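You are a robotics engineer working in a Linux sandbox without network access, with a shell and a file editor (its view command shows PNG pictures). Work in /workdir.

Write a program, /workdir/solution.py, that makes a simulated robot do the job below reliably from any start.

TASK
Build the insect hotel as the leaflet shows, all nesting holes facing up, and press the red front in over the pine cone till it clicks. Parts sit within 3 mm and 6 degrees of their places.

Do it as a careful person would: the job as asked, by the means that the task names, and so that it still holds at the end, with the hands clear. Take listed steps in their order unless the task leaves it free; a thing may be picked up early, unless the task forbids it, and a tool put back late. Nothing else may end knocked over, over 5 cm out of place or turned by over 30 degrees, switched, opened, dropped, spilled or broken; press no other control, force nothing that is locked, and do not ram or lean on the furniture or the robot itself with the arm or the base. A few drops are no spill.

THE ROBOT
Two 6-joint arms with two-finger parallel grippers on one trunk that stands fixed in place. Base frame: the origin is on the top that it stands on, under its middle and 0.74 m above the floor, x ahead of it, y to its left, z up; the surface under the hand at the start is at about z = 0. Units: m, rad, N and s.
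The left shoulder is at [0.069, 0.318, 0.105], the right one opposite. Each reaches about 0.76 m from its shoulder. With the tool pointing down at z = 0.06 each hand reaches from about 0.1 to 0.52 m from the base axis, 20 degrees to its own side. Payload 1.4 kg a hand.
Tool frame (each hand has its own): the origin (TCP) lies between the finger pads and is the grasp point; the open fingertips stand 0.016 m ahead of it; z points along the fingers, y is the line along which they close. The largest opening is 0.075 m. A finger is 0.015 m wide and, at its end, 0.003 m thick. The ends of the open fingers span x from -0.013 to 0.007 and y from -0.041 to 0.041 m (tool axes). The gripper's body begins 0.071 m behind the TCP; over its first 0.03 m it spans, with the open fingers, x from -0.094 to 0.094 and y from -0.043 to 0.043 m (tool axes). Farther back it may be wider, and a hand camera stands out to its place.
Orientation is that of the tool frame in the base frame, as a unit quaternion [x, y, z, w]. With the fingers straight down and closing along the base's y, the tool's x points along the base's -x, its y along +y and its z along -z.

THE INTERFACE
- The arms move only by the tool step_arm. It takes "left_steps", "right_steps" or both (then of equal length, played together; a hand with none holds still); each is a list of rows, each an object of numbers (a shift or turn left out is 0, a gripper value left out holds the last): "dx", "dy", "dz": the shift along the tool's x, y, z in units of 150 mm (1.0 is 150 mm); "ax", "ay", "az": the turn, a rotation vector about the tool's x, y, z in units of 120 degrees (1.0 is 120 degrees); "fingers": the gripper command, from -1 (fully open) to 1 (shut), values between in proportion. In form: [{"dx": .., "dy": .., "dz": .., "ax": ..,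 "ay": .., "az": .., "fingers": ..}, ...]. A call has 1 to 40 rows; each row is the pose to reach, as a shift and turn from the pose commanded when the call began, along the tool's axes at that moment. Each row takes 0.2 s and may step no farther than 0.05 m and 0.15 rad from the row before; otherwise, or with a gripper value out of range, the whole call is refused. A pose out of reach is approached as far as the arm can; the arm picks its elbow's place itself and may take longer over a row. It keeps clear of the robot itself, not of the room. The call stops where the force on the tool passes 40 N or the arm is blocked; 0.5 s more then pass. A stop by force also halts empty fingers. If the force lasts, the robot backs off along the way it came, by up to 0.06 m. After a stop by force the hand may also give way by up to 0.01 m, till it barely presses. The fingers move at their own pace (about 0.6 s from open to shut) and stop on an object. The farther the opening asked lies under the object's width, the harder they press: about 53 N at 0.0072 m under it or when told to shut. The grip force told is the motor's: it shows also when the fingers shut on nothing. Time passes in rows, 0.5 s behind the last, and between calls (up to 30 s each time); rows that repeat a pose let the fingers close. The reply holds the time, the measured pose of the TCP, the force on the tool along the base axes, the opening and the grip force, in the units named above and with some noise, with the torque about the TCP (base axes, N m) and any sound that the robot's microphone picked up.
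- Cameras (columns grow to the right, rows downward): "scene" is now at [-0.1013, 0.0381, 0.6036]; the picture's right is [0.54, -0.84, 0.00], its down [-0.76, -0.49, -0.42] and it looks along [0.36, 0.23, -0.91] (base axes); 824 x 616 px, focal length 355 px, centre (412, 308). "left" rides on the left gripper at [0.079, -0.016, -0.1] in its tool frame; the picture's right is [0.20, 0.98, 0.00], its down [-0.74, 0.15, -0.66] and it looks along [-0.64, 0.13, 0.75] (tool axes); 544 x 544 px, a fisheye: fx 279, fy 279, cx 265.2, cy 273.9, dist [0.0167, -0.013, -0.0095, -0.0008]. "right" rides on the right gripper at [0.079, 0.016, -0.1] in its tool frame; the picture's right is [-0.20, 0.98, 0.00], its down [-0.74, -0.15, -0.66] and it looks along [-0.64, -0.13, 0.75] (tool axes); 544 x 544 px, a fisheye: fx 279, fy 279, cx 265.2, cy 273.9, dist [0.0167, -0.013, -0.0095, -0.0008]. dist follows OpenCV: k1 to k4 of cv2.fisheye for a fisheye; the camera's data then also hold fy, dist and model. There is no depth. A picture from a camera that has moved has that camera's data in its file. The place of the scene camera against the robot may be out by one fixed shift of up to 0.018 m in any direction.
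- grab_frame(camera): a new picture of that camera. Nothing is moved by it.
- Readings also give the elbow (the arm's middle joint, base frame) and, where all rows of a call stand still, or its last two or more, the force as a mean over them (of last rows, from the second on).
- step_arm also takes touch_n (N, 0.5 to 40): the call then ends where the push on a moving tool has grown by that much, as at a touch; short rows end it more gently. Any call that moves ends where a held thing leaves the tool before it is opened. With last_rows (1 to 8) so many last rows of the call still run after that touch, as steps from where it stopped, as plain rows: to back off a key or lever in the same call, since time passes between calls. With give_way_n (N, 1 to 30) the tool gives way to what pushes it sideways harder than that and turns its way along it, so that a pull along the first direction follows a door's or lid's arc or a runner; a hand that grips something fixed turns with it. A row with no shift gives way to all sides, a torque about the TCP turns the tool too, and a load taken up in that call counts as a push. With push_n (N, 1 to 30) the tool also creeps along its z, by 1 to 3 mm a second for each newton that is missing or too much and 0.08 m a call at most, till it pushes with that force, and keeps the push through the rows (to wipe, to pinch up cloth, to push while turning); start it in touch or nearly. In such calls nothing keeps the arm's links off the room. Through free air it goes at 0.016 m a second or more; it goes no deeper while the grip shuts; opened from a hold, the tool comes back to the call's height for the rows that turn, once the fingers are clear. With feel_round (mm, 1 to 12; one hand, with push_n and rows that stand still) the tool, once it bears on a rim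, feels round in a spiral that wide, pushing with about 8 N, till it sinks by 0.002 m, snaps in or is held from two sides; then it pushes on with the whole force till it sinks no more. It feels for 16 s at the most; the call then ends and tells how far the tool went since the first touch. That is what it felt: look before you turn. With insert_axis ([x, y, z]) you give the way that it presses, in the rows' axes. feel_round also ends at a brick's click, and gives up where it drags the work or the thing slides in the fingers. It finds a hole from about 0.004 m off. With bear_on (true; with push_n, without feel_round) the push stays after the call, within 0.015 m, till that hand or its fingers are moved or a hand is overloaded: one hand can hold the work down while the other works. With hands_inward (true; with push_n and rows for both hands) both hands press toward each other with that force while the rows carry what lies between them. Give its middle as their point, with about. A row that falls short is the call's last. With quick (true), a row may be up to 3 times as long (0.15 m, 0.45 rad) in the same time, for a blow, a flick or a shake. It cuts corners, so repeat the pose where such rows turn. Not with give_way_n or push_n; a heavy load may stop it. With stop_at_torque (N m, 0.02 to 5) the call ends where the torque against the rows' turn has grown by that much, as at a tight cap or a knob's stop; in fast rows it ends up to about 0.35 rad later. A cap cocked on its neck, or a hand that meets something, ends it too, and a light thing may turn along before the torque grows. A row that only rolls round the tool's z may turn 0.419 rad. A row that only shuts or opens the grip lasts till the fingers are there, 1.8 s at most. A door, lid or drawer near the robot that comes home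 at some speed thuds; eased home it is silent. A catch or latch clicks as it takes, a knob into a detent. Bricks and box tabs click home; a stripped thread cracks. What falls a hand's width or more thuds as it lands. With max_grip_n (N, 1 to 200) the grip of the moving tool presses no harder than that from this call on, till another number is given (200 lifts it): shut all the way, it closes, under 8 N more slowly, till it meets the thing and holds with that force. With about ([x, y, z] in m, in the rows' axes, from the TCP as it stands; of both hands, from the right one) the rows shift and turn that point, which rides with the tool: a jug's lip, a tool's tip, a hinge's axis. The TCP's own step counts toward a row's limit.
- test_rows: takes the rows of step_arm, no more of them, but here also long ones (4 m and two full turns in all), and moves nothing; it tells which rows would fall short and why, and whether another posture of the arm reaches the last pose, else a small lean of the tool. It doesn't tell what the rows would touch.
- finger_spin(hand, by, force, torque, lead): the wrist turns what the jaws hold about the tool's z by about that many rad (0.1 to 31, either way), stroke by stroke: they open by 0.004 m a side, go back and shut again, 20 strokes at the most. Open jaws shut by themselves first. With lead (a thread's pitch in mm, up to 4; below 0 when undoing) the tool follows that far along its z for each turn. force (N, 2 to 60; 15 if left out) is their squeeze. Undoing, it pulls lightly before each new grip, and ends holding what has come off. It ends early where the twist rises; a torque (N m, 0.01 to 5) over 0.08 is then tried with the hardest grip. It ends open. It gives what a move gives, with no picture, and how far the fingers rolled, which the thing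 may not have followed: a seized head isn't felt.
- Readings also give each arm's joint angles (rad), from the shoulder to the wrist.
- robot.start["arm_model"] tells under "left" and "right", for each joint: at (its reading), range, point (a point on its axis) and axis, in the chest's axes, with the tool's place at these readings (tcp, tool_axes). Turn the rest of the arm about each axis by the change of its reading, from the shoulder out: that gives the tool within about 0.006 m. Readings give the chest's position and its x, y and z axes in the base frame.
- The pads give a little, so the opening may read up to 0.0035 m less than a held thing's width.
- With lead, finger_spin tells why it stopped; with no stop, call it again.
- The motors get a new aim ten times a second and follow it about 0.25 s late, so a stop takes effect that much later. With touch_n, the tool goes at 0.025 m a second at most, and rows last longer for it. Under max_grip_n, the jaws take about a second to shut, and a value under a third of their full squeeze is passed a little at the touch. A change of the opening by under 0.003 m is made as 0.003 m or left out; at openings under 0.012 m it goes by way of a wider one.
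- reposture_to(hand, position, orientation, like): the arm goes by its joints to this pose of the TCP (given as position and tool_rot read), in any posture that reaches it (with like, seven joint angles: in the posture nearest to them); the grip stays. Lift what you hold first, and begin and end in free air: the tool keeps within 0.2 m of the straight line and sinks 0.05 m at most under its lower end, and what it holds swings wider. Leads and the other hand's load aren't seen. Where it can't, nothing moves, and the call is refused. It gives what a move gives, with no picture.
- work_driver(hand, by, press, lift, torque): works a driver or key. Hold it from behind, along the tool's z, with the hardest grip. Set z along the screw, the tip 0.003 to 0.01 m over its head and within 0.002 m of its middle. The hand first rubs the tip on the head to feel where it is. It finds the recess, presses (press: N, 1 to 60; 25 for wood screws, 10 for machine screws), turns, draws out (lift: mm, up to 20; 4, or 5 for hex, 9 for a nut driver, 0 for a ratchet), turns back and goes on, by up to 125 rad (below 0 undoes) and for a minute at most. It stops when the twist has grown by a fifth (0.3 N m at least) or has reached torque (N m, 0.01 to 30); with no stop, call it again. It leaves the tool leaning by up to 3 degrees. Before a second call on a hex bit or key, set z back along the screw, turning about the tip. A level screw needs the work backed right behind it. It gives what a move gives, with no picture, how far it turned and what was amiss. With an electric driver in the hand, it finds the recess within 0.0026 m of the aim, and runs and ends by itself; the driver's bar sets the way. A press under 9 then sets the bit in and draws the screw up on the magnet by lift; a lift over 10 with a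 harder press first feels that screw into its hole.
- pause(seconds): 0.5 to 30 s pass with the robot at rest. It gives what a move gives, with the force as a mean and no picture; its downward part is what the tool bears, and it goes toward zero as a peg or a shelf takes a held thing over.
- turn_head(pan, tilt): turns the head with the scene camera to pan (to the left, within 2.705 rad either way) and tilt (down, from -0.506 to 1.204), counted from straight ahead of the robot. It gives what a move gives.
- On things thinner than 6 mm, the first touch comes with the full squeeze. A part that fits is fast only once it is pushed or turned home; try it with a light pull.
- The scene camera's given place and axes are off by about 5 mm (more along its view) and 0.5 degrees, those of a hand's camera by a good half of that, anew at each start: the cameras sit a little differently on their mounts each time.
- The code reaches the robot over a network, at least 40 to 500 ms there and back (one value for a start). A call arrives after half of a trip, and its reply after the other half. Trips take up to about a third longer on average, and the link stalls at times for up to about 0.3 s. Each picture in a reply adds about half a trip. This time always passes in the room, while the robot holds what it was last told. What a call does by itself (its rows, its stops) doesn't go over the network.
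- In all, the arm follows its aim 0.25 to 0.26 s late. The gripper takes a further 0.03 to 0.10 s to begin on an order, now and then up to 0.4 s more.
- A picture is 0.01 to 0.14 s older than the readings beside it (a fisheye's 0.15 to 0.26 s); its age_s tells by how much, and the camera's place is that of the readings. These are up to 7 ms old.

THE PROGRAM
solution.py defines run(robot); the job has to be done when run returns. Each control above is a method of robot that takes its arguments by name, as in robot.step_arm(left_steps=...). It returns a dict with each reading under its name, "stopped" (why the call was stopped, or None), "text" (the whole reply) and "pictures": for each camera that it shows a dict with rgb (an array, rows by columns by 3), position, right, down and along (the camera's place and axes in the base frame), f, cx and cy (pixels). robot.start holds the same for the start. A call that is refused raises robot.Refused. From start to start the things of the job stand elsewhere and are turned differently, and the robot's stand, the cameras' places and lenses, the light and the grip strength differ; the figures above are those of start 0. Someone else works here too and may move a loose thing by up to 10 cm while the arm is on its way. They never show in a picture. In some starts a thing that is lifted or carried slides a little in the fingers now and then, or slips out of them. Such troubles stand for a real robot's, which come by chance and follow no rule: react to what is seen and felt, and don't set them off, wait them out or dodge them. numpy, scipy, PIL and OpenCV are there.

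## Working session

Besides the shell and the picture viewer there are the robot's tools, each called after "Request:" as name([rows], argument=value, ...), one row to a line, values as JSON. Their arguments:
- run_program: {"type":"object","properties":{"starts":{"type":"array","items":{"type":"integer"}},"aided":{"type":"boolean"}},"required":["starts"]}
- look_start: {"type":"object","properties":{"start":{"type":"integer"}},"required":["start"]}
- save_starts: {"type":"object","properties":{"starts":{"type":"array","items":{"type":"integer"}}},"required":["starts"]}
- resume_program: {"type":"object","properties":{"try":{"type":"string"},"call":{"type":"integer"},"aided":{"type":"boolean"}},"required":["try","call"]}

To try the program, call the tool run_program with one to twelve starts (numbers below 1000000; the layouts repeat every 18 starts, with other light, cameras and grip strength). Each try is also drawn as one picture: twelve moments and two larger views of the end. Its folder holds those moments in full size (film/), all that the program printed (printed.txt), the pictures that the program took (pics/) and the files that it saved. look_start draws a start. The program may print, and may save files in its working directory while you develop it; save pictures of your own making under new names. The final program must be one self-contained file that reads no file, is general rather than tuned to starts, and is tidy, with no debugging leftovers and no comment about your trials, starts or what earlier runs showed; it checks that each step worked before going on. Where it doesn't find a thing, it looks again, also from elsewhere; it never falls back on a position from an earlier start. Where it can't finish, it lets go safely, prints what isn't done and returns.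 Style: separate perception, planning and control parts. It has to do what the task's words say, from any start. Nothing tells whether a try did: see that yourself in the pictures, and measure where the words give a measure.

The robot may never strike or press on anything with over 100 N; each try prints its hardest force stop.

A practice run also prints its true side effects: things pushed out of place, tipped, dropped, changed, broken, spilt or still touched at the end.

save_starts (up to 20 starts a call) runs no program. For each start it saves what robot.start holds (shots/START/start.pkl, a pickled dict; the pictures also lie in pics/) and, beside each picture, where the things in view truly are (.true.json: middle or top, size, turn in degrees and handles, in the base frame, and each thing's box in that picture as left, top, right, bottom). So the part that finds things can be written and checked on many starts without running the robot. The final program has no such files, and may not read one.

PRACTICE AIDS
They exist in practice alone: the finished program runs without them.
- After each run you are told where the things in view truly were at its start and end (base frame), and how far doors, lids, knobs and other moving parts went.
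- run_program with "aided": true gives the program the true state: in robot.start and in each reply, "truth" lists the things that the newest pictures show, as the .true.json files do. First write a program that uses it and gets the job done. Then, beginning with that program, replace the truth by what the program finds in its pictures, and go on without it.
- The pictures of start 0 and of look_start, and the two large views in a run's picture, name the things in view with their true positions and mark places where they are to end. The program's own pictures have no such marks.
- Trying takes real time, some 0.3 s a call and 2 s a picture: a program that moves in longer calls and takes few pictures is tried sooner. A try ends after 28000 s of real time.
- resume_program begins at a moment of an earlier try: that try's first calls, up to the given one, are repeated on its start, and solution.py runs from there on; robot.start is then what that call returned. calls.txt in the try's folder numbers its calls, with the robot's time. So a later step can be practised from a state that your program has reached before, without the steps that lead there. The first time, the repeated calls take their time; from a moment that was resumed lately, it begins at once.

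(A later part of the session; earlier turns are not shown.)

```bash
cd /workdir; cat src/b_kit.py; for d in runs/038_*; do grep -h "at grasp\|shut" $d/log.txt | cut -c1-170; done
```

```text
# =============================================================================
# The shapes of the gripper and of the kit, in millimetres
# =============================================================================

SIDES = (1, -1)
FULL_OPENING = 75 * MM
PINCH = shift(-1 * MM, 0, 8 * MM)
FINGERTIPS = MM * np.array([(7.5, 0, 16), (-8, 0, 16)])


def finger_solids(opening, sections):
    """Both fingers from their cross-sections: (z, front x, back x, inner y, outer y)."""
    half = opening / 2 / MM
    return [Solid(MM * np.array([(x, side * (half + y), z) for z, front, back, inner, outer in pair
                                 for x in (front, back) for y in (inner, outer)]))
            for side in SIDES for pair in zip(sections, sections[1:])]


FINGER_LOOKS = [(12.5, 7.5, -8, 0, 1.9), (-13.8, 7.5, -27.9, 0.1, 6.4), (-48.5, 7.5, -54, 1.7, 20.6)]
FINGER_BULK = [(16, 7.5, -8, 0, 2.5), (-12, 7.5, -36, 0, 6.5), (-56, 7.5, -92, 0, 24)]
FINGER_RAIL = Shape([box((-100, 10), (-70, 70), (-90, -54))], spacing=1)
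PALM = box((-97, 7), (-43, 43), (-100, -56))
CAMERA_BOX = Solid(MM * np.array([(x, y, z) for x, z in ((77, -100), (93, -84), (108, -98), (92, -115))
                                  for y in (-38, 38)]))
CAMERA_BRACKET = box((-15, 92), (-20, 20), (-125, -105))
ARM_LINKS = [(joint, Shape([box(*sizes)], spacing=1)) for joint, sizes in (
    (1, ((-60, 35), (-48, 48), (-105, 35))), (2, ((-32, 32), (-45, 45), (-264, 35))),
    (3, ((-285, -150), (-56, 56), (-100, 35))), (3, ((-275, 35), (-42, 42), (-45, 35))),
    (4, ((-45, 105), (-38, 38), (-38, 74))))]
CAMERA_MAST = Shape([CAMERA_BOX, CAMERA_BRACKET], spacing=1)


@functools.lru_cache(maxsize=None)
def gripper_shape(opening):
    """What of the gripper stands in the way of its own camera."""
    return Shape(finger_solids(opening, FINGER_BULK) + [box((-100, 10), (-70, 70), (-200, -54))], spacing=1)


MAT_TOP, FLOOR, RIM, APEX, GABLE_BASE = 12, 20, 72, 158.1, 67
ROOF_WALL, DOVETAIL = 14.2, 74.2


def along_roof(side, from_apex, inward):
    """A point of the hotel's left (1) or right (-1) roof wall."""
    return APEX - (from_apex + inward) / 2 ** 0.5, side * (from_apex - inward) / 2 ** 0.5


def hotel_shape():
    """The frame. Its origin lies on the table under the middle of its box, x points to the gable."""
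    walls, length, inner_apex = (FLOOR, RIM), (APEX - GABLE_BASE) * 2 ** 0.5, APEX - ROOF_WALL * 2 ** 0.5
    solids = [prism([(-67, -91), (-67, 91), (67, 91), (67, -91), (APEX, 0)], MAT_TOP, FLOOR),
              prism([(126, inner_apex - 126), (126, 126 - inner_apex), (inner_apex, 0)], 13, 66),
              prism([(APEX, 0), (APEX + 6.4, 6.4), (APEX + 6.4, -6.4), (APEX + 12.8, 0)], MAT_TOP, 91.5)]
    for side in SIDES:
        solids += [box((59 * side, 67 * side), (-91, 91), walls), box((-59, 59), (83 * side, 91 * side), walls),
                   prism([(67, 40 * side), (67, (inner_apex - 67) * side), (inner_apex - 40, 40 * side)], 13, 66)]
        for half in SIDES:
            solids += [box((55 * side, 66 * side), (5 * half, 90 * half), walls),
                       box((5 * half, 66 * half), (79 * side, 90 * side), walls)]
        for outline in ([(7, 7), (ROOF_WALL, ROOF_WALL), (length - ROOF_WALL, ROOF_WALL), (length - 7, 7)],
                        [(0, 0), (7, 7), (DOVETAIL - 13.5, 7), (DOVETAIL - 10, 0)],
                        [(length, 0), (length - 7, 7), (DOVETAIL + 13.5, 7), (DOVETAIL + 10, 0)]):
            solids.append(prism([along_roof(side, *point) for point in outline], *walls))
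    return Shape(solids)


def tray_shape():
    """The mat with the hotel's jig, the tube rack and the stands for the boards, in the jig's axes."""
    solids = [box((-84, 195), (-400, 400), (0, MAT_TOP)), box((-78.5, -68.5), (-79, 79), (MAT_TOP, 24))]
    solids += [box(xs, (149, 371), (MAT_TOP, 19)) for xs in ((-71, -63), (-37, -3), (23, 31))]
    solids += [box((-70, 30), ys, (MAT_TOP, 19)) for ys in ((149, 157), (183, 217), (243, 277), (303, 337), (363, 371))]
    for side in SIDES:
        solids.append(box((-64, 15), (92.5 * side, 102.5 * side), (MAT_TOP, 24)))
        solids += [box(xs, (y + 5.3 * side, y + 15.3 * side), (MAT_TOP, 23))
                   for xs in ((53, 72), (138, 157)) for y in (-165, -225, -290, -355)]
    return Shape(solids, spacing=5 * MM)


HOTEL, TRAY = hotel_shape(), tray_shape()
HOTEL_IN_JIG = Shape(HOTEL.solids + TRAY.solids, spacing=4 * MM)
HOTEL_BULK = Shape([prism(HOTEL.solids[0].corners[::2, :2] / MM, 0, RIM)], spacing=1)
HOTEL_COLOUR, KEY_COLOUR, SCALES_COLOUR, ANY_PART = (29, 47, 0.22), (12, 50, 0.2), (-5, 30, 0.18), (-16, 190, 0.2)
WORK_AREA = np.array([(-0.2, 0.2), (-0.545, 0.5)])
BACKDROP = [box((244 + 0.42 * height, 600), (-700, 700), (0, height + 20)) for height in range(0, 330, 20)]

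UPRIGHT, ON_ITS_SIDE, ON_ITS_FACE, UPSIDE_DOWN = np.eye(4), turn(1, np.pi / 2), turn(0, np.pi / 2), turn(0, np.pi)


class Kind:
    """A sort of part. In its own axes z is up as it sits in the hotel.

    `colour` is a range of hue (degrees) and the least saturation, `turns` the number of its
    symmetries about z, `rests` the ways it can lie, the likely ones first. Each of its `grips` is a closing axis,
    the width across it, the point to pinch, a cost and the number of turns of the hand; the tool may
    come from any side. It is carried with a light `squeeze`, so that it isn't flung if it slips.
    `clarity` is the share of its outline that a picture should confirm.
    """

    def __init__(self, name, shape, colour, turns, rests, grips, weight=0.3, squeeze=10, clarity=0.65, scaly=False,
                 first_pitch=0, marks=None, marked_face=(0, 0, 1), lookalikes=(UPRIGHT, UPSIDE_DOWN)):
        self.name, self.shape, self.colour, self.rests, self.squeeze = name, shape, colour, rests, squeeze
        self.weight, self.clarity, self.round = weight, clarity, turns > 2
        self.symmetries = turn(2, np.arange(turns) * 2 * np.pi / turns)
        self.bottom, self.top = shape.corners[:, 2].min(), shape.corners[:, 2].max()
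        points = np.random.default_rng(0).uniform(shape.corners.min(axis=0), shape.corners.max(axis=0), (4000, 3))
        points = points[shape.distance(points) < -2.2 * MM]
        self.inside = points[spread_out(points, 0, 30)]
        self.scaly, self.marks = scaly, marks and [MM * np.array(points) for points in marks]
        self.marked_face, self.lookalikes = marked_face, np.array(lookalikes)
        pitches = np.arange(first_pitch, 360, 10) * DEG
        closing = {0: turn(2, np.pi / 2), 1: np.eye(4), 2: turn(0, np.pi / 2)}
        grasps = [(make_pose(MM * np.array(point)) @ closing[axis] @ turn(2, yaw) @ turn(1, np.pi - pitch) @ inverse(PINCH),
                   width * MM, cost)
                  for axis, width, point, cost, yaws in grips
                  for yaw in np.arange(yaws) * 2 * np.pi / yaws for pitch in pitches]
        points = np.vstack([shape.points, points[:800]])
        grasps = [grasp for grasp in grasps if self._fits_the_hand(points, *grasp[:2])]
        self.grasps, self.widths, self.grasp_costs = (np.array(column) for column in zip(*grasps))
        behind_the_pads = [(20 * MM * side, 0, -5 * MM) for side in SIDES]
        self.at_thin_edge = (self.widths < 9 * MM) & (shape.distance(apply(self.grasps, behind_the_pads)) > 0).all(axis=1)

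    def period(self, rest):
        """The turn about the vertical after which the part, resting so, has the same outline."""
        return 2 * np.pi / len(self.symmetries) if abs(rest[2, 2]) > 0.5 else np.pi * (1 if len(self.shape.solids) == 1 else 2)

    def mismatch(self, poses, reference):
        """Roughly how far the part's outline in these poses lies from that in the reference pose."""
        distance, angle = gap(poses, reference)
        return distance + self.shape.radius * angle

    def _fits_the_hand(self, points, grasp, width):
        points = apply(inverse(grasp), points)
        off_axis = (grasp @ PINCH)[0, 3]
        if self.round and off_axis > MM and grasp[0, 2] > -0.6:
            return False
        return (min(solid.distance(points).min() for solid in (PALM, CAMERA_BOX)) > 8 * MM
                and gripper_shape(round(width + 2 * MM, 3)).distance(points).min() > 0)


def block_shape(xs, ys, holes):
    return Shape([box((-xs / 2, xs / 2), (-ys / 2, ys / 2), (-34, 34))], holes)


def divider_kind(name, length, notch):
    """A divider with its notch in the upper (1) or the lower (-1) half."""
    solids = [box((-length / 2, length / 2), (-4.7, 4.7), (-26 * notch, 0))]
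    solids += [box((5 * side, length / 2 * side), (-4.7, 4.7), (0, 26 * notch)) for side in SIDES]
    grips = [(1, 9.4, (x, 0, 10), abs(x) / 60, 1) for x in ((-20, 20, -42, 42) if notch > 0 else (0, -55, 55))]
    grips += [(2, 52, (x * side, 7, 0), x / 20, 2) for x in (20, length / 2 - 14) for side in SIDES]
    return Kind(name, Shape(solids), (24, 48, 0.17), 2, [UPRIGHT, ON_ITS_FACE, ON_ITS_SIDE], grips, squeeze=14)


def front_shape():
    slots = [(-20, -40, 40), (-9, 13, 34.8), (-9, -34.8, -13), (16.8, -10.8, 10.8)]
    return Shape([prism([(-29, -70), (-29, 70), (41, 0)], -2, 2), prism([(-21, -51), (-21, 51), (30, 0)], -4.7, 0),
                  turned_body([(8, 2), (8, 18)], sides=16)] + [box((x - 1.8, x + 1.8), ys, (0, 2.05)) for x, *ys in slots])


def board_shape():
    return Shape([box((-72.5, 72.5), (-4.3, 4.3), (-39.5, 39.5)),
                  prism([(-9.75, -4.3), (9.75, -4.3), (-13.25, -11.3), (13.25, -11.3)], -31.5, 20)])


BLOCK_HOLES = [(x * side, -5.5 * side, 34, radius) for side in SIDES
               for x, radius in ((-17, 2.6), (-4, 3.6), (8, 2.1), (18, 1.7))]
BRICK_HOLES = [(11.6 * (i - 1.5), 11.6 * (j - 2.5), 34, 2.75) for i in range(4) for j in range(6)]

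TUBE = Kind("bamboo tube", Shape([turned_body([(11.8, -34), (11.8, 34)])], [(0, 0, 34, 6.8)]),
            (39, 64, 0.27), 24, [UPRIGHT, ON_ITS_SIDE],
            [(1, 24, (0, 0, 28), 0, 1)] + [(1, 24, (x, 0, 23 * end), x * x / 60, 2) for x in (4, 7) for end in SIDES]
            + [(2, 68, (2, 0, 0), 2, 2)], squeeze=8,
            marks=[[(radius * np.cos(a), radius * np.sin(a), 34) for a in np.arange(12) * 30 * DEG] for radius in (2, 9)])
BLOCK = Kind("drilled block", block_shape(49, 24, BLOCK_HOLES), (21, 36, 0.27), 2, [UPRIGHT, ON_ITS_SIDE, ON_ITS_FACE],
             [(0, 49, (0, 0, 28), 0, 1), (1, 24, (0, 0, 28), 0, 1)] + [(0, 49, (0, 4, z), 0.3, 2) for z in (22, -22)]
             + [(1, 24, (12 * side, 0, z), 0.4, 1) for side in SIDES for z in (22, -18)] + [(2, 68, (0, 4, 0), 1, 2)],
             marks=[[hole[:3] for hole in BLOCK_HOLES if hole[3] > 2.5], [(x, 0, 34) for x in (-21, -11, 11, 21)]])
BRICK = Kind("nesting brick", block_shape(49, 73, BRICK_HOLES), (10, 23, 0.3), 2, [UPRIGHT, ON_ITS_SIDE, ON_ITS_FACE],
             [(0, 49, (0, 0, 27), 0, 1), (0, 49, (0, 0, 14), 0.3, 1), (2, 68, (0, 0, 0), 1, 2)]
             + [(0, 49, (0, 16 * side, 16), 0.4, 1) for side in SIDES],
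             marks=[[hole[:3] for hole in BRICK_HOLES], [(11.6 * i, 11.6 * j, 34) for i in range(-1, 2) for j in range(-2, 3)]],
             lookalikes=turn(0, np.arange(4) * np.pi / 2), weight=3.2, squeeze=30)
BUNDLE = Kind("reed bundle", Shape([turned_body([(23.5, -34), (23.5, 34)])]), (35, 58, 0.25), 24,
              [UPRIGHT, ON_ITS_SIDE], [(1, 47.5, (0, 0, 27), 0, 1), (1, 47.5, (0, 0, -15), 0.3, 1)], clarity=0.43)
CONE = Kind("pine cone",
            Shape([turned_body([(10, -20.5), (19.3, -14), (21, -4), (18.3, 6), (13.3, 15), (7.7, 20.5)], sides=16)]),
            (10, 38, 0.18), 24, [UPRIGHT, turn(1, 73 * DEG), turn(1, 113 * DEG)], [(1, 41, (-3.5, 0, 2), 0, 1)],
            scaly=True, first_pitch=8)
CONE_RADIUS = 19.5 * MM
SHORT_DIVIDER, LONG_DIVIDER = divider_kind("short divider", 117, 1), divider_kind("long divider", 165, -1)
FRONT = Kind("red front", front_shape(), (-16, 9, 0.4), 1, [UPRIGHT], [(1, 16, (0, 0, 15), 0, 12)])
BOARD = Kind("roof board", board_shape(), (80, 185, 0.2), 1,
             [UPRIGHT, ON_ITS_FACE, inverse(ON_ITS_FACE), ON_ITS_SIDE, inverse(ON_ITS_SIDE), UPSIDE_DOWN],
             [(1, 8.6, (x, 0, z), abs(x) / 80, 2) for x, z in ((0, 34), (-35, 28), (35, 28))]
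             + [(1, 8.6, (x * side, 0, z), 4, 2) for x, z in ((65, 0), (35, -32)) for side in SIDES]
             + [(0, 26.5, (0, -16, -3), 1, 2), (2, 51.5, (0, -14, -5.75), 1, 2)], squeeze=14, clarity=0.45,
             marks=[[(x, -4.3, 27) for x in (-6, -2, 2, 6)], [(5 * side, -11.3, z) for side in SIDES for z in (-8, 2, 12)]],
             marked_face=(0, -1, 0), lookalikes=(UPRIGHT, turn(2, np.pi), turn(1, np.pi), UPSIDE_DOWN))
KINDS = [FRONT, BOARD, BRICK, LONG_DIVIDER, SHORT_DIVIDER, BUNDLE, TUBE, BLOCK, CONE]


class Seat:
    """A part's place in the hotel and the way into it.

    The fits are tighter than the arm is exact, so each way in leads a corner of the part (`lead`,
    in the part's axes) into the opening and then slides it along walls or neighbours, against which
    the soft arm gives way. A step of `way` is that corner's shift in x and y, its height over the
    rim, and the part's lean toward x and y and its turn, in degrees. The part ends `depth` under
    the rim; where the fingers find no room it may be let go up to `drop` higher. It may be off by
    `slack` as long as it lacks the neighbours that will push it into place. `hand` is the tool's
    orientation where only one lets the fingers in.
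    """

    def __init__(self, kind, x, y, way, lead=None, yaw=0, depth=RIM - FLOOR, drop=0, slack=4.5, hand=None):
        self.kind, self.depth, self.drop, self.slack, self.hand = kind, depth * MM, drop * MM, slack * MM, hand
        self.lead = make_pose(MM * np.array(lead)) if lead else shift(z=kind.bottom)
        self.pose = level_pose(x * MM, y * MM, (RIM - depth) * MM - self.lead[2, 3], yaw * DEG)
        self.way = np.array([self.step(*step) for step in way])
        self.above = shift(z=20 * MM) @ self.way[0]
        self.home = self.step(way[-1][0] / 2, way[-1][1] / 2, -depth)

    def step(self, x, y, height, lean_x=0, lean_y=0, yaw=0):
        change = [x * MM, y * MM, height * MM + self.depth, -lean_y * DEG, lean_x * DEG, yaw * DEG]
        return self.pose @ nudged(self.lead, change) @ inverse(self.lead)


def divider_seat(kind, length, yaw):
    """One end, turned so that an edge leads, slides along the wall into its groove. Then the other end seeks its own."""
    way = [(9, -4, 4, -7, 0, 10), (9, -4, -5, -7, 0, 10), (-2, -4, -5, -7, 0, 10), (-2, 7, -5, -7, 0, 10),
           (-7, 2, -5, -7, 0, 6), (-7, -3, -5, -6), (-6, 0, -5, 1), (-6, 0, -5, 1, 0, 3.5), (-6, 0, -5, 1, 0, -3.5),
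           (-5, 0, -7, 1), (-3, 3 if yaw else -3, -16)]
    return Seat(kind, 0, 0, way, (-length / 2, 0, -26), yaw)


def corner_tube_seat(far, left):
    way = [(-3 * far, -19 * left, 5), (-3 * far, -19 * left, -12), (2 * far, -14 * left, -12),
           (3 * far, 4 * left, -14)]
    return Seat(TUBE, -29.85 + 12.55 * far, 41.85 + 24.75 * left, way, drop=20)


def block_seat(place):
    """Each block but the first comes in along the one before it, with its lower edge against it."""
    aside, lean = (-5, 3) if place else (5, 0)
    way = [(4, 5, 4, -11, lean), (4, aside, 4, -11, lean), (4, aside, -5, -11, lean), (-7, aside, -5, -11, lean),
           (-5, aside, -15, 0, lean), (-2, -4, -15)]
    return Seat(BLOCK, -29.85, -66.6 + 24.5 * place, way, (-24.5, 0, -34), drop=20)


def board_seat(side):
    """The board finds the roof wall and the ridge post, then its key slides over into the groove."""
    eave = -side
    way = [(4 * eave, 6, 3.5), (-5 * eave, -5, 3.5), (-4 * eave, -5, -4.5, 8 * eave), (10 * eave, -6, -4.5, 8 * eave),
           (9 * eave, -7, -5, 6 * eave, 0, 1.5), (9 * eave, -7, -6, 6 * eave, 0, -1.5), (6 * eave, -5, -9), (0, -3, -16)]
    return Seat(BOARD, *along_roof(side, DOVETAIL, -4.5), way, (13 * eave, -11, -31.5), -90 + 45 * side)


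SEATS = [
    divider_seat(SHORT_DIVIDER, 117, 0),
    divider_seat(LONG_DIVIDER, 165, 90),
    *[corner_tube_seat(far, left) for left in SIDES for far in SIDES],
    Seat(TUBE, -42.4, 41.85, [(12.5, 0, 5), (12.5, 0, -12), (-4, 0, -14)], drop=20),
    Seat(TUBE, -17.3, 41.85, [(13, 0, 5), (-5, 0, 5), (-4, 0, -12), (3, 0, -14)], drop=20),
    *[block_seat(place) for place in range(3)],
    Seat(BRICK, 29.85, 41.85,
         [(4, -4, 4, -12, 9), (4, -4, -6, -12, 9), (-8, 4, -6, -12, 9), (-5, 8, -6, -12, 9), (-7, 7, -8, -3, 2), (-4, 4, -16)],
         (-24.5, 36.5, -34), drop=20),
    Seat(BUNDLE, 29.85, -29.4, [(6, -5, 4, -15), (6, -5, -8, -15), (-4, -5, -8, -15), (-5, -5, -16), (0, 5, -16)],
         (-23.5, 0, -34), drop=20),
    Seat(TUBE, 17.3, -66.6, [(3, -6, 5), (3, 3, 5), (3, 3, -12), (-4, -4, -14)], drop=20),
    Seat(TUBE, 42.4, -66.6, [(6, -6, 5), (5, 6, 5), (-5, 4, 5), (-5, 3, -12), (-4, -4, -13), (3, -4, -14)], drop=20),
    Seat(CONE, 96, 0, [(0, 0, 5), (0, 0, -28)], slack=3, hand=turn(1, 152 * DEG)),
    Seat(FRONT, 96.3, 0, [(-5, 0, 4, 10), (-5, 0, -4, 10), (6, 4, -4, 10), (7, -4, -4, 10), (7, 0, -4, 8),
                          (7, 0, -4, 2, 0, 1.5), (7, 0, -4, -1, 0, -1.5), (4, 0, -5)], (41, 0, -2), depth=3.3),
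    board_seat(1),
    board_seat(-1),
]
  77  421 at grasp [0.88 1.40 -0.96] TRUE-believed [0.80 -0.21 0.14] tilt 0 []
  78  423 shut 39.3 41 [0.30 1.29 -3.02 -1.72 1.07 -1.53]
  97  474 at grasp [-1.41 -0.20 -0.62] TRUE-believed [2.18 0.92 0.96] tilt 0 []
  98  477 shut 40.1 41 [-0.35 -1.31 -1.92 -1.44 1.34 1.35]
  74  363 at grasp [-1.19 0.70 -2.95] TRUE-believed [0.09 0.86 -0.41] tilt 0 []
  75  365 shut 39.2 41 [-1.09 0.60 -2.69 -1.27 2.97 -0.91]
  77  420 at grasp [-0.47 -0.81 0.52] TRUE-believed [0.88 1.94 0.68] tilt 0 []
  78  423 shut 40.6 41 [-1.6 -1.1 -3.2 6.4 1.9 4.4]
  77  393 at grasp [0.53 -0.80 -0.23] TRUE-believed [0.42 0.85 0.95] tilt 0 []
  78  395 shut 40.4 41 [-0.2 -0.8 -2.5 -2.9 3.8 0.6]
  85  425 at grasp [-0.15 -0.54 -0.10] TRUE-believed [1.48 -0.31 1.06] tilt 0 []
  86  427 shut 39.9 41 [-1.5 -0.0 -3.1 1.0 7.4 2.1]
  78  406 at grasp [0.27 0.32 -1.28] TRUE-believed [-0.51 0.64 0.96] tilt 0 []
  79  409 shut 40.5 41 [-0.2 0.1 -2.8 1.7 6.2 5.1]
 106  466 at grasp [0.61 -0.34 0.09] TRUE-believed [-2.81 -0.04 1.12] tilt 0 []
 107  468 shut 40.5 41 [0.0 -0.8 -1.7 -3.3 -4.1 1.2]
  75  323 at grasp [-0.97 -0.66 -2.40] TRUE-believed [1.67 0.48 0.47] tilt 0 []
  76  325 shut 39.6 41 [-1.0 -0.8 -3.6 1.2 8.5 -5.4]
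 103  383 at grasp [-0.51 0.28 0.67] TRUE-believed [1.76 2.03 0.92] tilt 0 []
 104  386 shut 39.6 41 [-1.1 -0.2 -2.1 -5.0 1.0 -2.9]
  96  513 at grasp [-0.06 -0.37 -0.20] TRUE-believed [3.3 1.3 1.1] tilt 0 []
  97  515 shut 39.9 41 [-1.4 -0.4 -3.8 2.0 8.2 -0.8]
  91  460 at grasp [-0.22 0.19 0.65] TRUE-believed [0.59 0.96 0.48] tilt 0 []
  92  462 shut 39.1 41 [0.1 -0.2 -1.2 -1.7 -3.7 -5.3]
```

```bash
cd /workdir; grep -h "LEG\|at grasp\|shut" runs/033_start12[01]/log.txt | cut -c1-90 | grep -v "^$" | awk '{ if ($3=="LEG") printf "\n%s %s: ", $4,$5; else if ($3=="at") printf "%s %s %s -> ", $5,$6,$7; else printf "%s %s %s", $6,$7,$8}' | head -60; sed -n 70,125p src/c4_finder.py; grep -n "sits_well" -A12 src/c3_scene.py
```

```text
short divider: [-0.48 1.21 -0.92] -> [-0.0 1.0 0.7
long divider: [-0.56 0.42 0.45] -> [-0.8 -0.2 -1.7
bamboo tube: [0.04 0.19 1.20] -> [-0.62 0.49 -0.51
bamboo tube: [-0.48 -1.03 -0.96] -> [-0.4 -0.5 -2.8
bamboo tube: [-0.05 0.81 -0.69] -> [-0.4 -0.0 -3.2
bamboo tube: [-0.18 0.21 -0.25] -> [0.1 0.6 -1.2
bamboo tube: [-0.27 -1.82 0.68] -> [-0.44 -0.79 -1.12
bamboo tube: [-0.42 -0.02 -0.99] -> [0.4 0.2 -1.1
drilled block: [0.19 -0.40 -1.00] -> [0.51 0.51 -2.09
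drilled block: [-0.28 -0.30 1.89] -> [0.06 -0.16 -0.42
drilled block: [0.68 0.12 0.07] -> [1.1 0.6 0.5
nesting brick: [2.0 -1.3 4.0] -> [0.4 -0.7 2.7
nesting brick: [0.03 1.50 0.58] -> [0.3 2.0 -0.1
nesting brick: [-0.70 0.59 -0.36] -> [-0.9 0.2 -1.1
reed bundle: [-0.54 0.14 -0.06] -> [-1.0 -0.1 -3.2
bamboo tube: [0.88 0.14 -1.27] -> [1.8 0.1 -2.3
bamboo tube: 
bamboo tube: [-0.89 0.62 0.13] -> [-1.1 0.9 1.2
bamboo tube: [0.03 -0.04 -0.17] -> [0.55 -0.05 -0.87
pine cone: [-0.84 -0.82 0.60] -> [-1.8 -0.9 -1.9
red front: [1.20 1.60 2.98] -> [0.9 1.1 1.3
roof board: [0.93 1.00 1.55] -> [-0.1 1.1 0.0
roof board: [0.43 1.30 -0.03] -> [-0.2 1.3 0.5
roof board: [-0.32 1.20 1.18] -> [-0.4 0.3 1.5
roof board: [-0.60 0.50 -0.37] -> [-1.0 0.6 -1.5
short divider: [-0.78 -0.52 0.03] -> [-0.6 -0.5 -2.8
long divider: [0.43 -0.76 2.29] -> [-0.2 -0.2 -1.2
bamboo tube: [-0.46 -0.20 -0.88] -> [-1.0 -0.1 -1.6
bamboo tube: [0.64 0.85 -0.42] -> [0.7 1.2 -1.7
bamboo tube: [-0.00 -0.55 -1.43] -> [-0.0 0.4 -2.6
bamboo tube: [-0.03 1.09 1.94] -> [-0.7 1.0 0.8
bamboo tube: [-0.40 0.05 1.34] -> [-0.3 0.2 0.1
bamboo tube: [-0.59 0.01 -1.73] -> [-1.0 0.4 -2.3
drilled block: [-0.34 -0.05 -0.64] -> [-0.4 0.7 -3.1
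drilled block: [0.11 0.33 -0.73] -> [-0.7 1.5 -2.7
drilled block: [-0.79 0.60 -1.10] -> [-0.2 -0.1 -0.9
nesting brick: [-0.23 -0.16 -0.31] -> [-0.0 -0.1 -1.0
nesting brick: [-0.81 0.19 -1.42] -> [-0.41 0.16 -1.64
reed bundle: [0.47 1.18 -1.12] -> [-0.4 1.0 -3.2
bamboo tube: [0.09 -0.16 -0.91] -> [0.1 0.1 -2.6
bamboo tube: [0.60 0.34 -1.04] -> [0.6 -0.2 -2.0
pine cone: [0.44 -0.69 -0.20] -> [0.1 -0.4 -2.7
red front: [0.41 0.37 -0.44] -> [0.5 0.1 -3.3
roof board: [0.30 1.68 -1.09] -> [-0.1 1.3 1.3
roof board: [-0.62 0.24 -1.06] -> [-1.1 0.2 0.5
roof board: [-0.14 0.76 -1.68] -> [-0.1 0.4 -2.7            scores += (axes @ around[seen].T < -0.85) @ (1.3 - 2 * roughness / np.percentile(roughness, 70))
    return axes[0 if scores[0] >= 0.3 * scores.max() else scores.argmax()]


def fit_cone(scene, place, views, others):
    """The fit of the pine cone near a place. It is nearly a ball, so its scales have to tell how it lies."""
    edged, pose = [view.for_edges_of(CONE) for view in views], shift(*place[:2], scene.ground(place[None])[0] - CONE.bottom)
    fit = search(CONE.shape, pose, edged, spread((6 * MM, 6 * MM, 0.5 * MM), 0.005), others, 2, 400)
    x, y, z = cone_axis(fit.pose[:3, 3], views, others)
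    if z == 1:
        return fit
    return Fit(CONE.shape, fit.pose @ turn(2, np.arctan2(y, x)) @ turn(1, np.arccos(z)), edged, spread(3 * MM, 0.02), 6, others)


def centre_cone(view, pose, others):
    """For a view from above, the pose near this one around which the cone's scales run in rings, and how clearly they do."""
    angles, radii = (values.ravel() for values in np.meshgrid(np.arange(36) * 10 * DEG, [3.1] * 4 + list(range(4, 16))))
    outward = np.column_stack([np.cos(angles), np.sin(angles), 0 * angles])
    rings = apply(pose, MM * (radii[:, None] * outward + np.outer(np.interp(radii, (7.7, 13.3, 18.3), (20.5, 15, 6)), [0, 0, 1])))
    tangents, shown = np.cross([0, 0, 1], outward) @ pose[:3, :3].T, view.shows(rings, others)
    if shown.mean() < 0.5:
        return pose, 0.0
    x, y = unit(view.project(rings + MM * tangents) - view.project(rings))[shown].T
    shifts = grid((-9 * MM, 9 * MM), (-20 * MM, 20 * MM), 0.3 * MM)
    edges = sample(view.edge_map(0.7), view.project(shifts[:, None] + rings[shown]))
    scores = np.sum(edges * np.column_stack([y * y - x * x, -2 * x * y]), axis=2).mean(axis=1)
    return shift(*shifts[scores.argmax()]) @ pose, scores.max()


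class Finder:
    """Finds parts in a set of views: colours that agree from all sides propose places, edges confirm them."""

    CORNER, CELL, CELLS = np.array([-0.27, -0.62, 0.004]), np.array([0.007, 0.007, 0.012]), (80, 178, 8)
    RESTING, LEANING = spread((7 * MM, 7 * MM, 0.3 * MM), (0.005, 0.005, 0.1)), spread(6 * MM, 0.17)

    def __init__(self, scene, views):
        self.scene, self.views = scene, views
        self.points = apply(scene.jig, self.CORNER + self.CELL * np.indices(self.CELLS).reshape(3, -1).T)
        known = [apply(pose, shape.points) for shape, pose in scene.shapes()]
        known += [apply(scene.jig, solid.corners) for solid in TRAY.solids[1:]]
        self.samples = []
        for view in views:
            cells = np.flatnonzero(np.linalg.norm(self.points - view.eye, axis=1) < (2 if view.fisheye is None else 0.42))
            cells = cells[view.shows(self.points[cells], [(HOTEL_BULK, scene.hotel)])]
            x, y, z = unit(view.eye - self.points[cells]).T
            sides = np.where(z > 0.9, 6, np.round(np.arctan2(y, x) * 3 / np.pi) % 6).astype(np.uint8)
            self.samples.append((sides, cells.astype(np.int32), view.tints(self.points[cells]).astype(np.float16),
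                                 view.in_line_with(self.points[cells], known)))

    def _agreement(self, kind):
        """A function that tells for points of the room from what share of the sides they show the colour of such a part."""
        seen, matched = np.zeros((2, 7, len(self.points)), np.float32)
        for sides, cells, tints, explained in self.samples:
            seen[sides, cells] += 1
            matched[sides, cells] += np.minimum(likeness(tints.astype(np.float32), kind), 1 - 0.55 * explained)
        agreement = (matched / seen.clip(1)).sum(axis=0) / ((seen > 0).sum(axis=0) + 0.3)
94:    def sits_well(self, thing, pose):
95-        """Whether a part in this pose would be in its seat."""
96-        error = inverse(self.hotel @ thing.seat.pose) @ pose
97-        return np.linalg.norm(error[:2, 3]) < thing.seat.slack and error[2, 3] < 4 * MM and error[2, 2] > np.cos(8 * DEG)
98-
99-    def empty_seats(self):
100-        return [seat for seat in SEATS if not any(thing.seat is seat for thing in self.things)]
101-
102-    def loose(self, kind=None):
103-        return [thing for thing in self.things if not thing.seat and kind in (None, thing.kind)]
104-
105-    def missing(self, kind):
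106-        return sum(seat.kind is kind for seat in SEATS) - sum(thing.kind is kind for thing in self.things)
```

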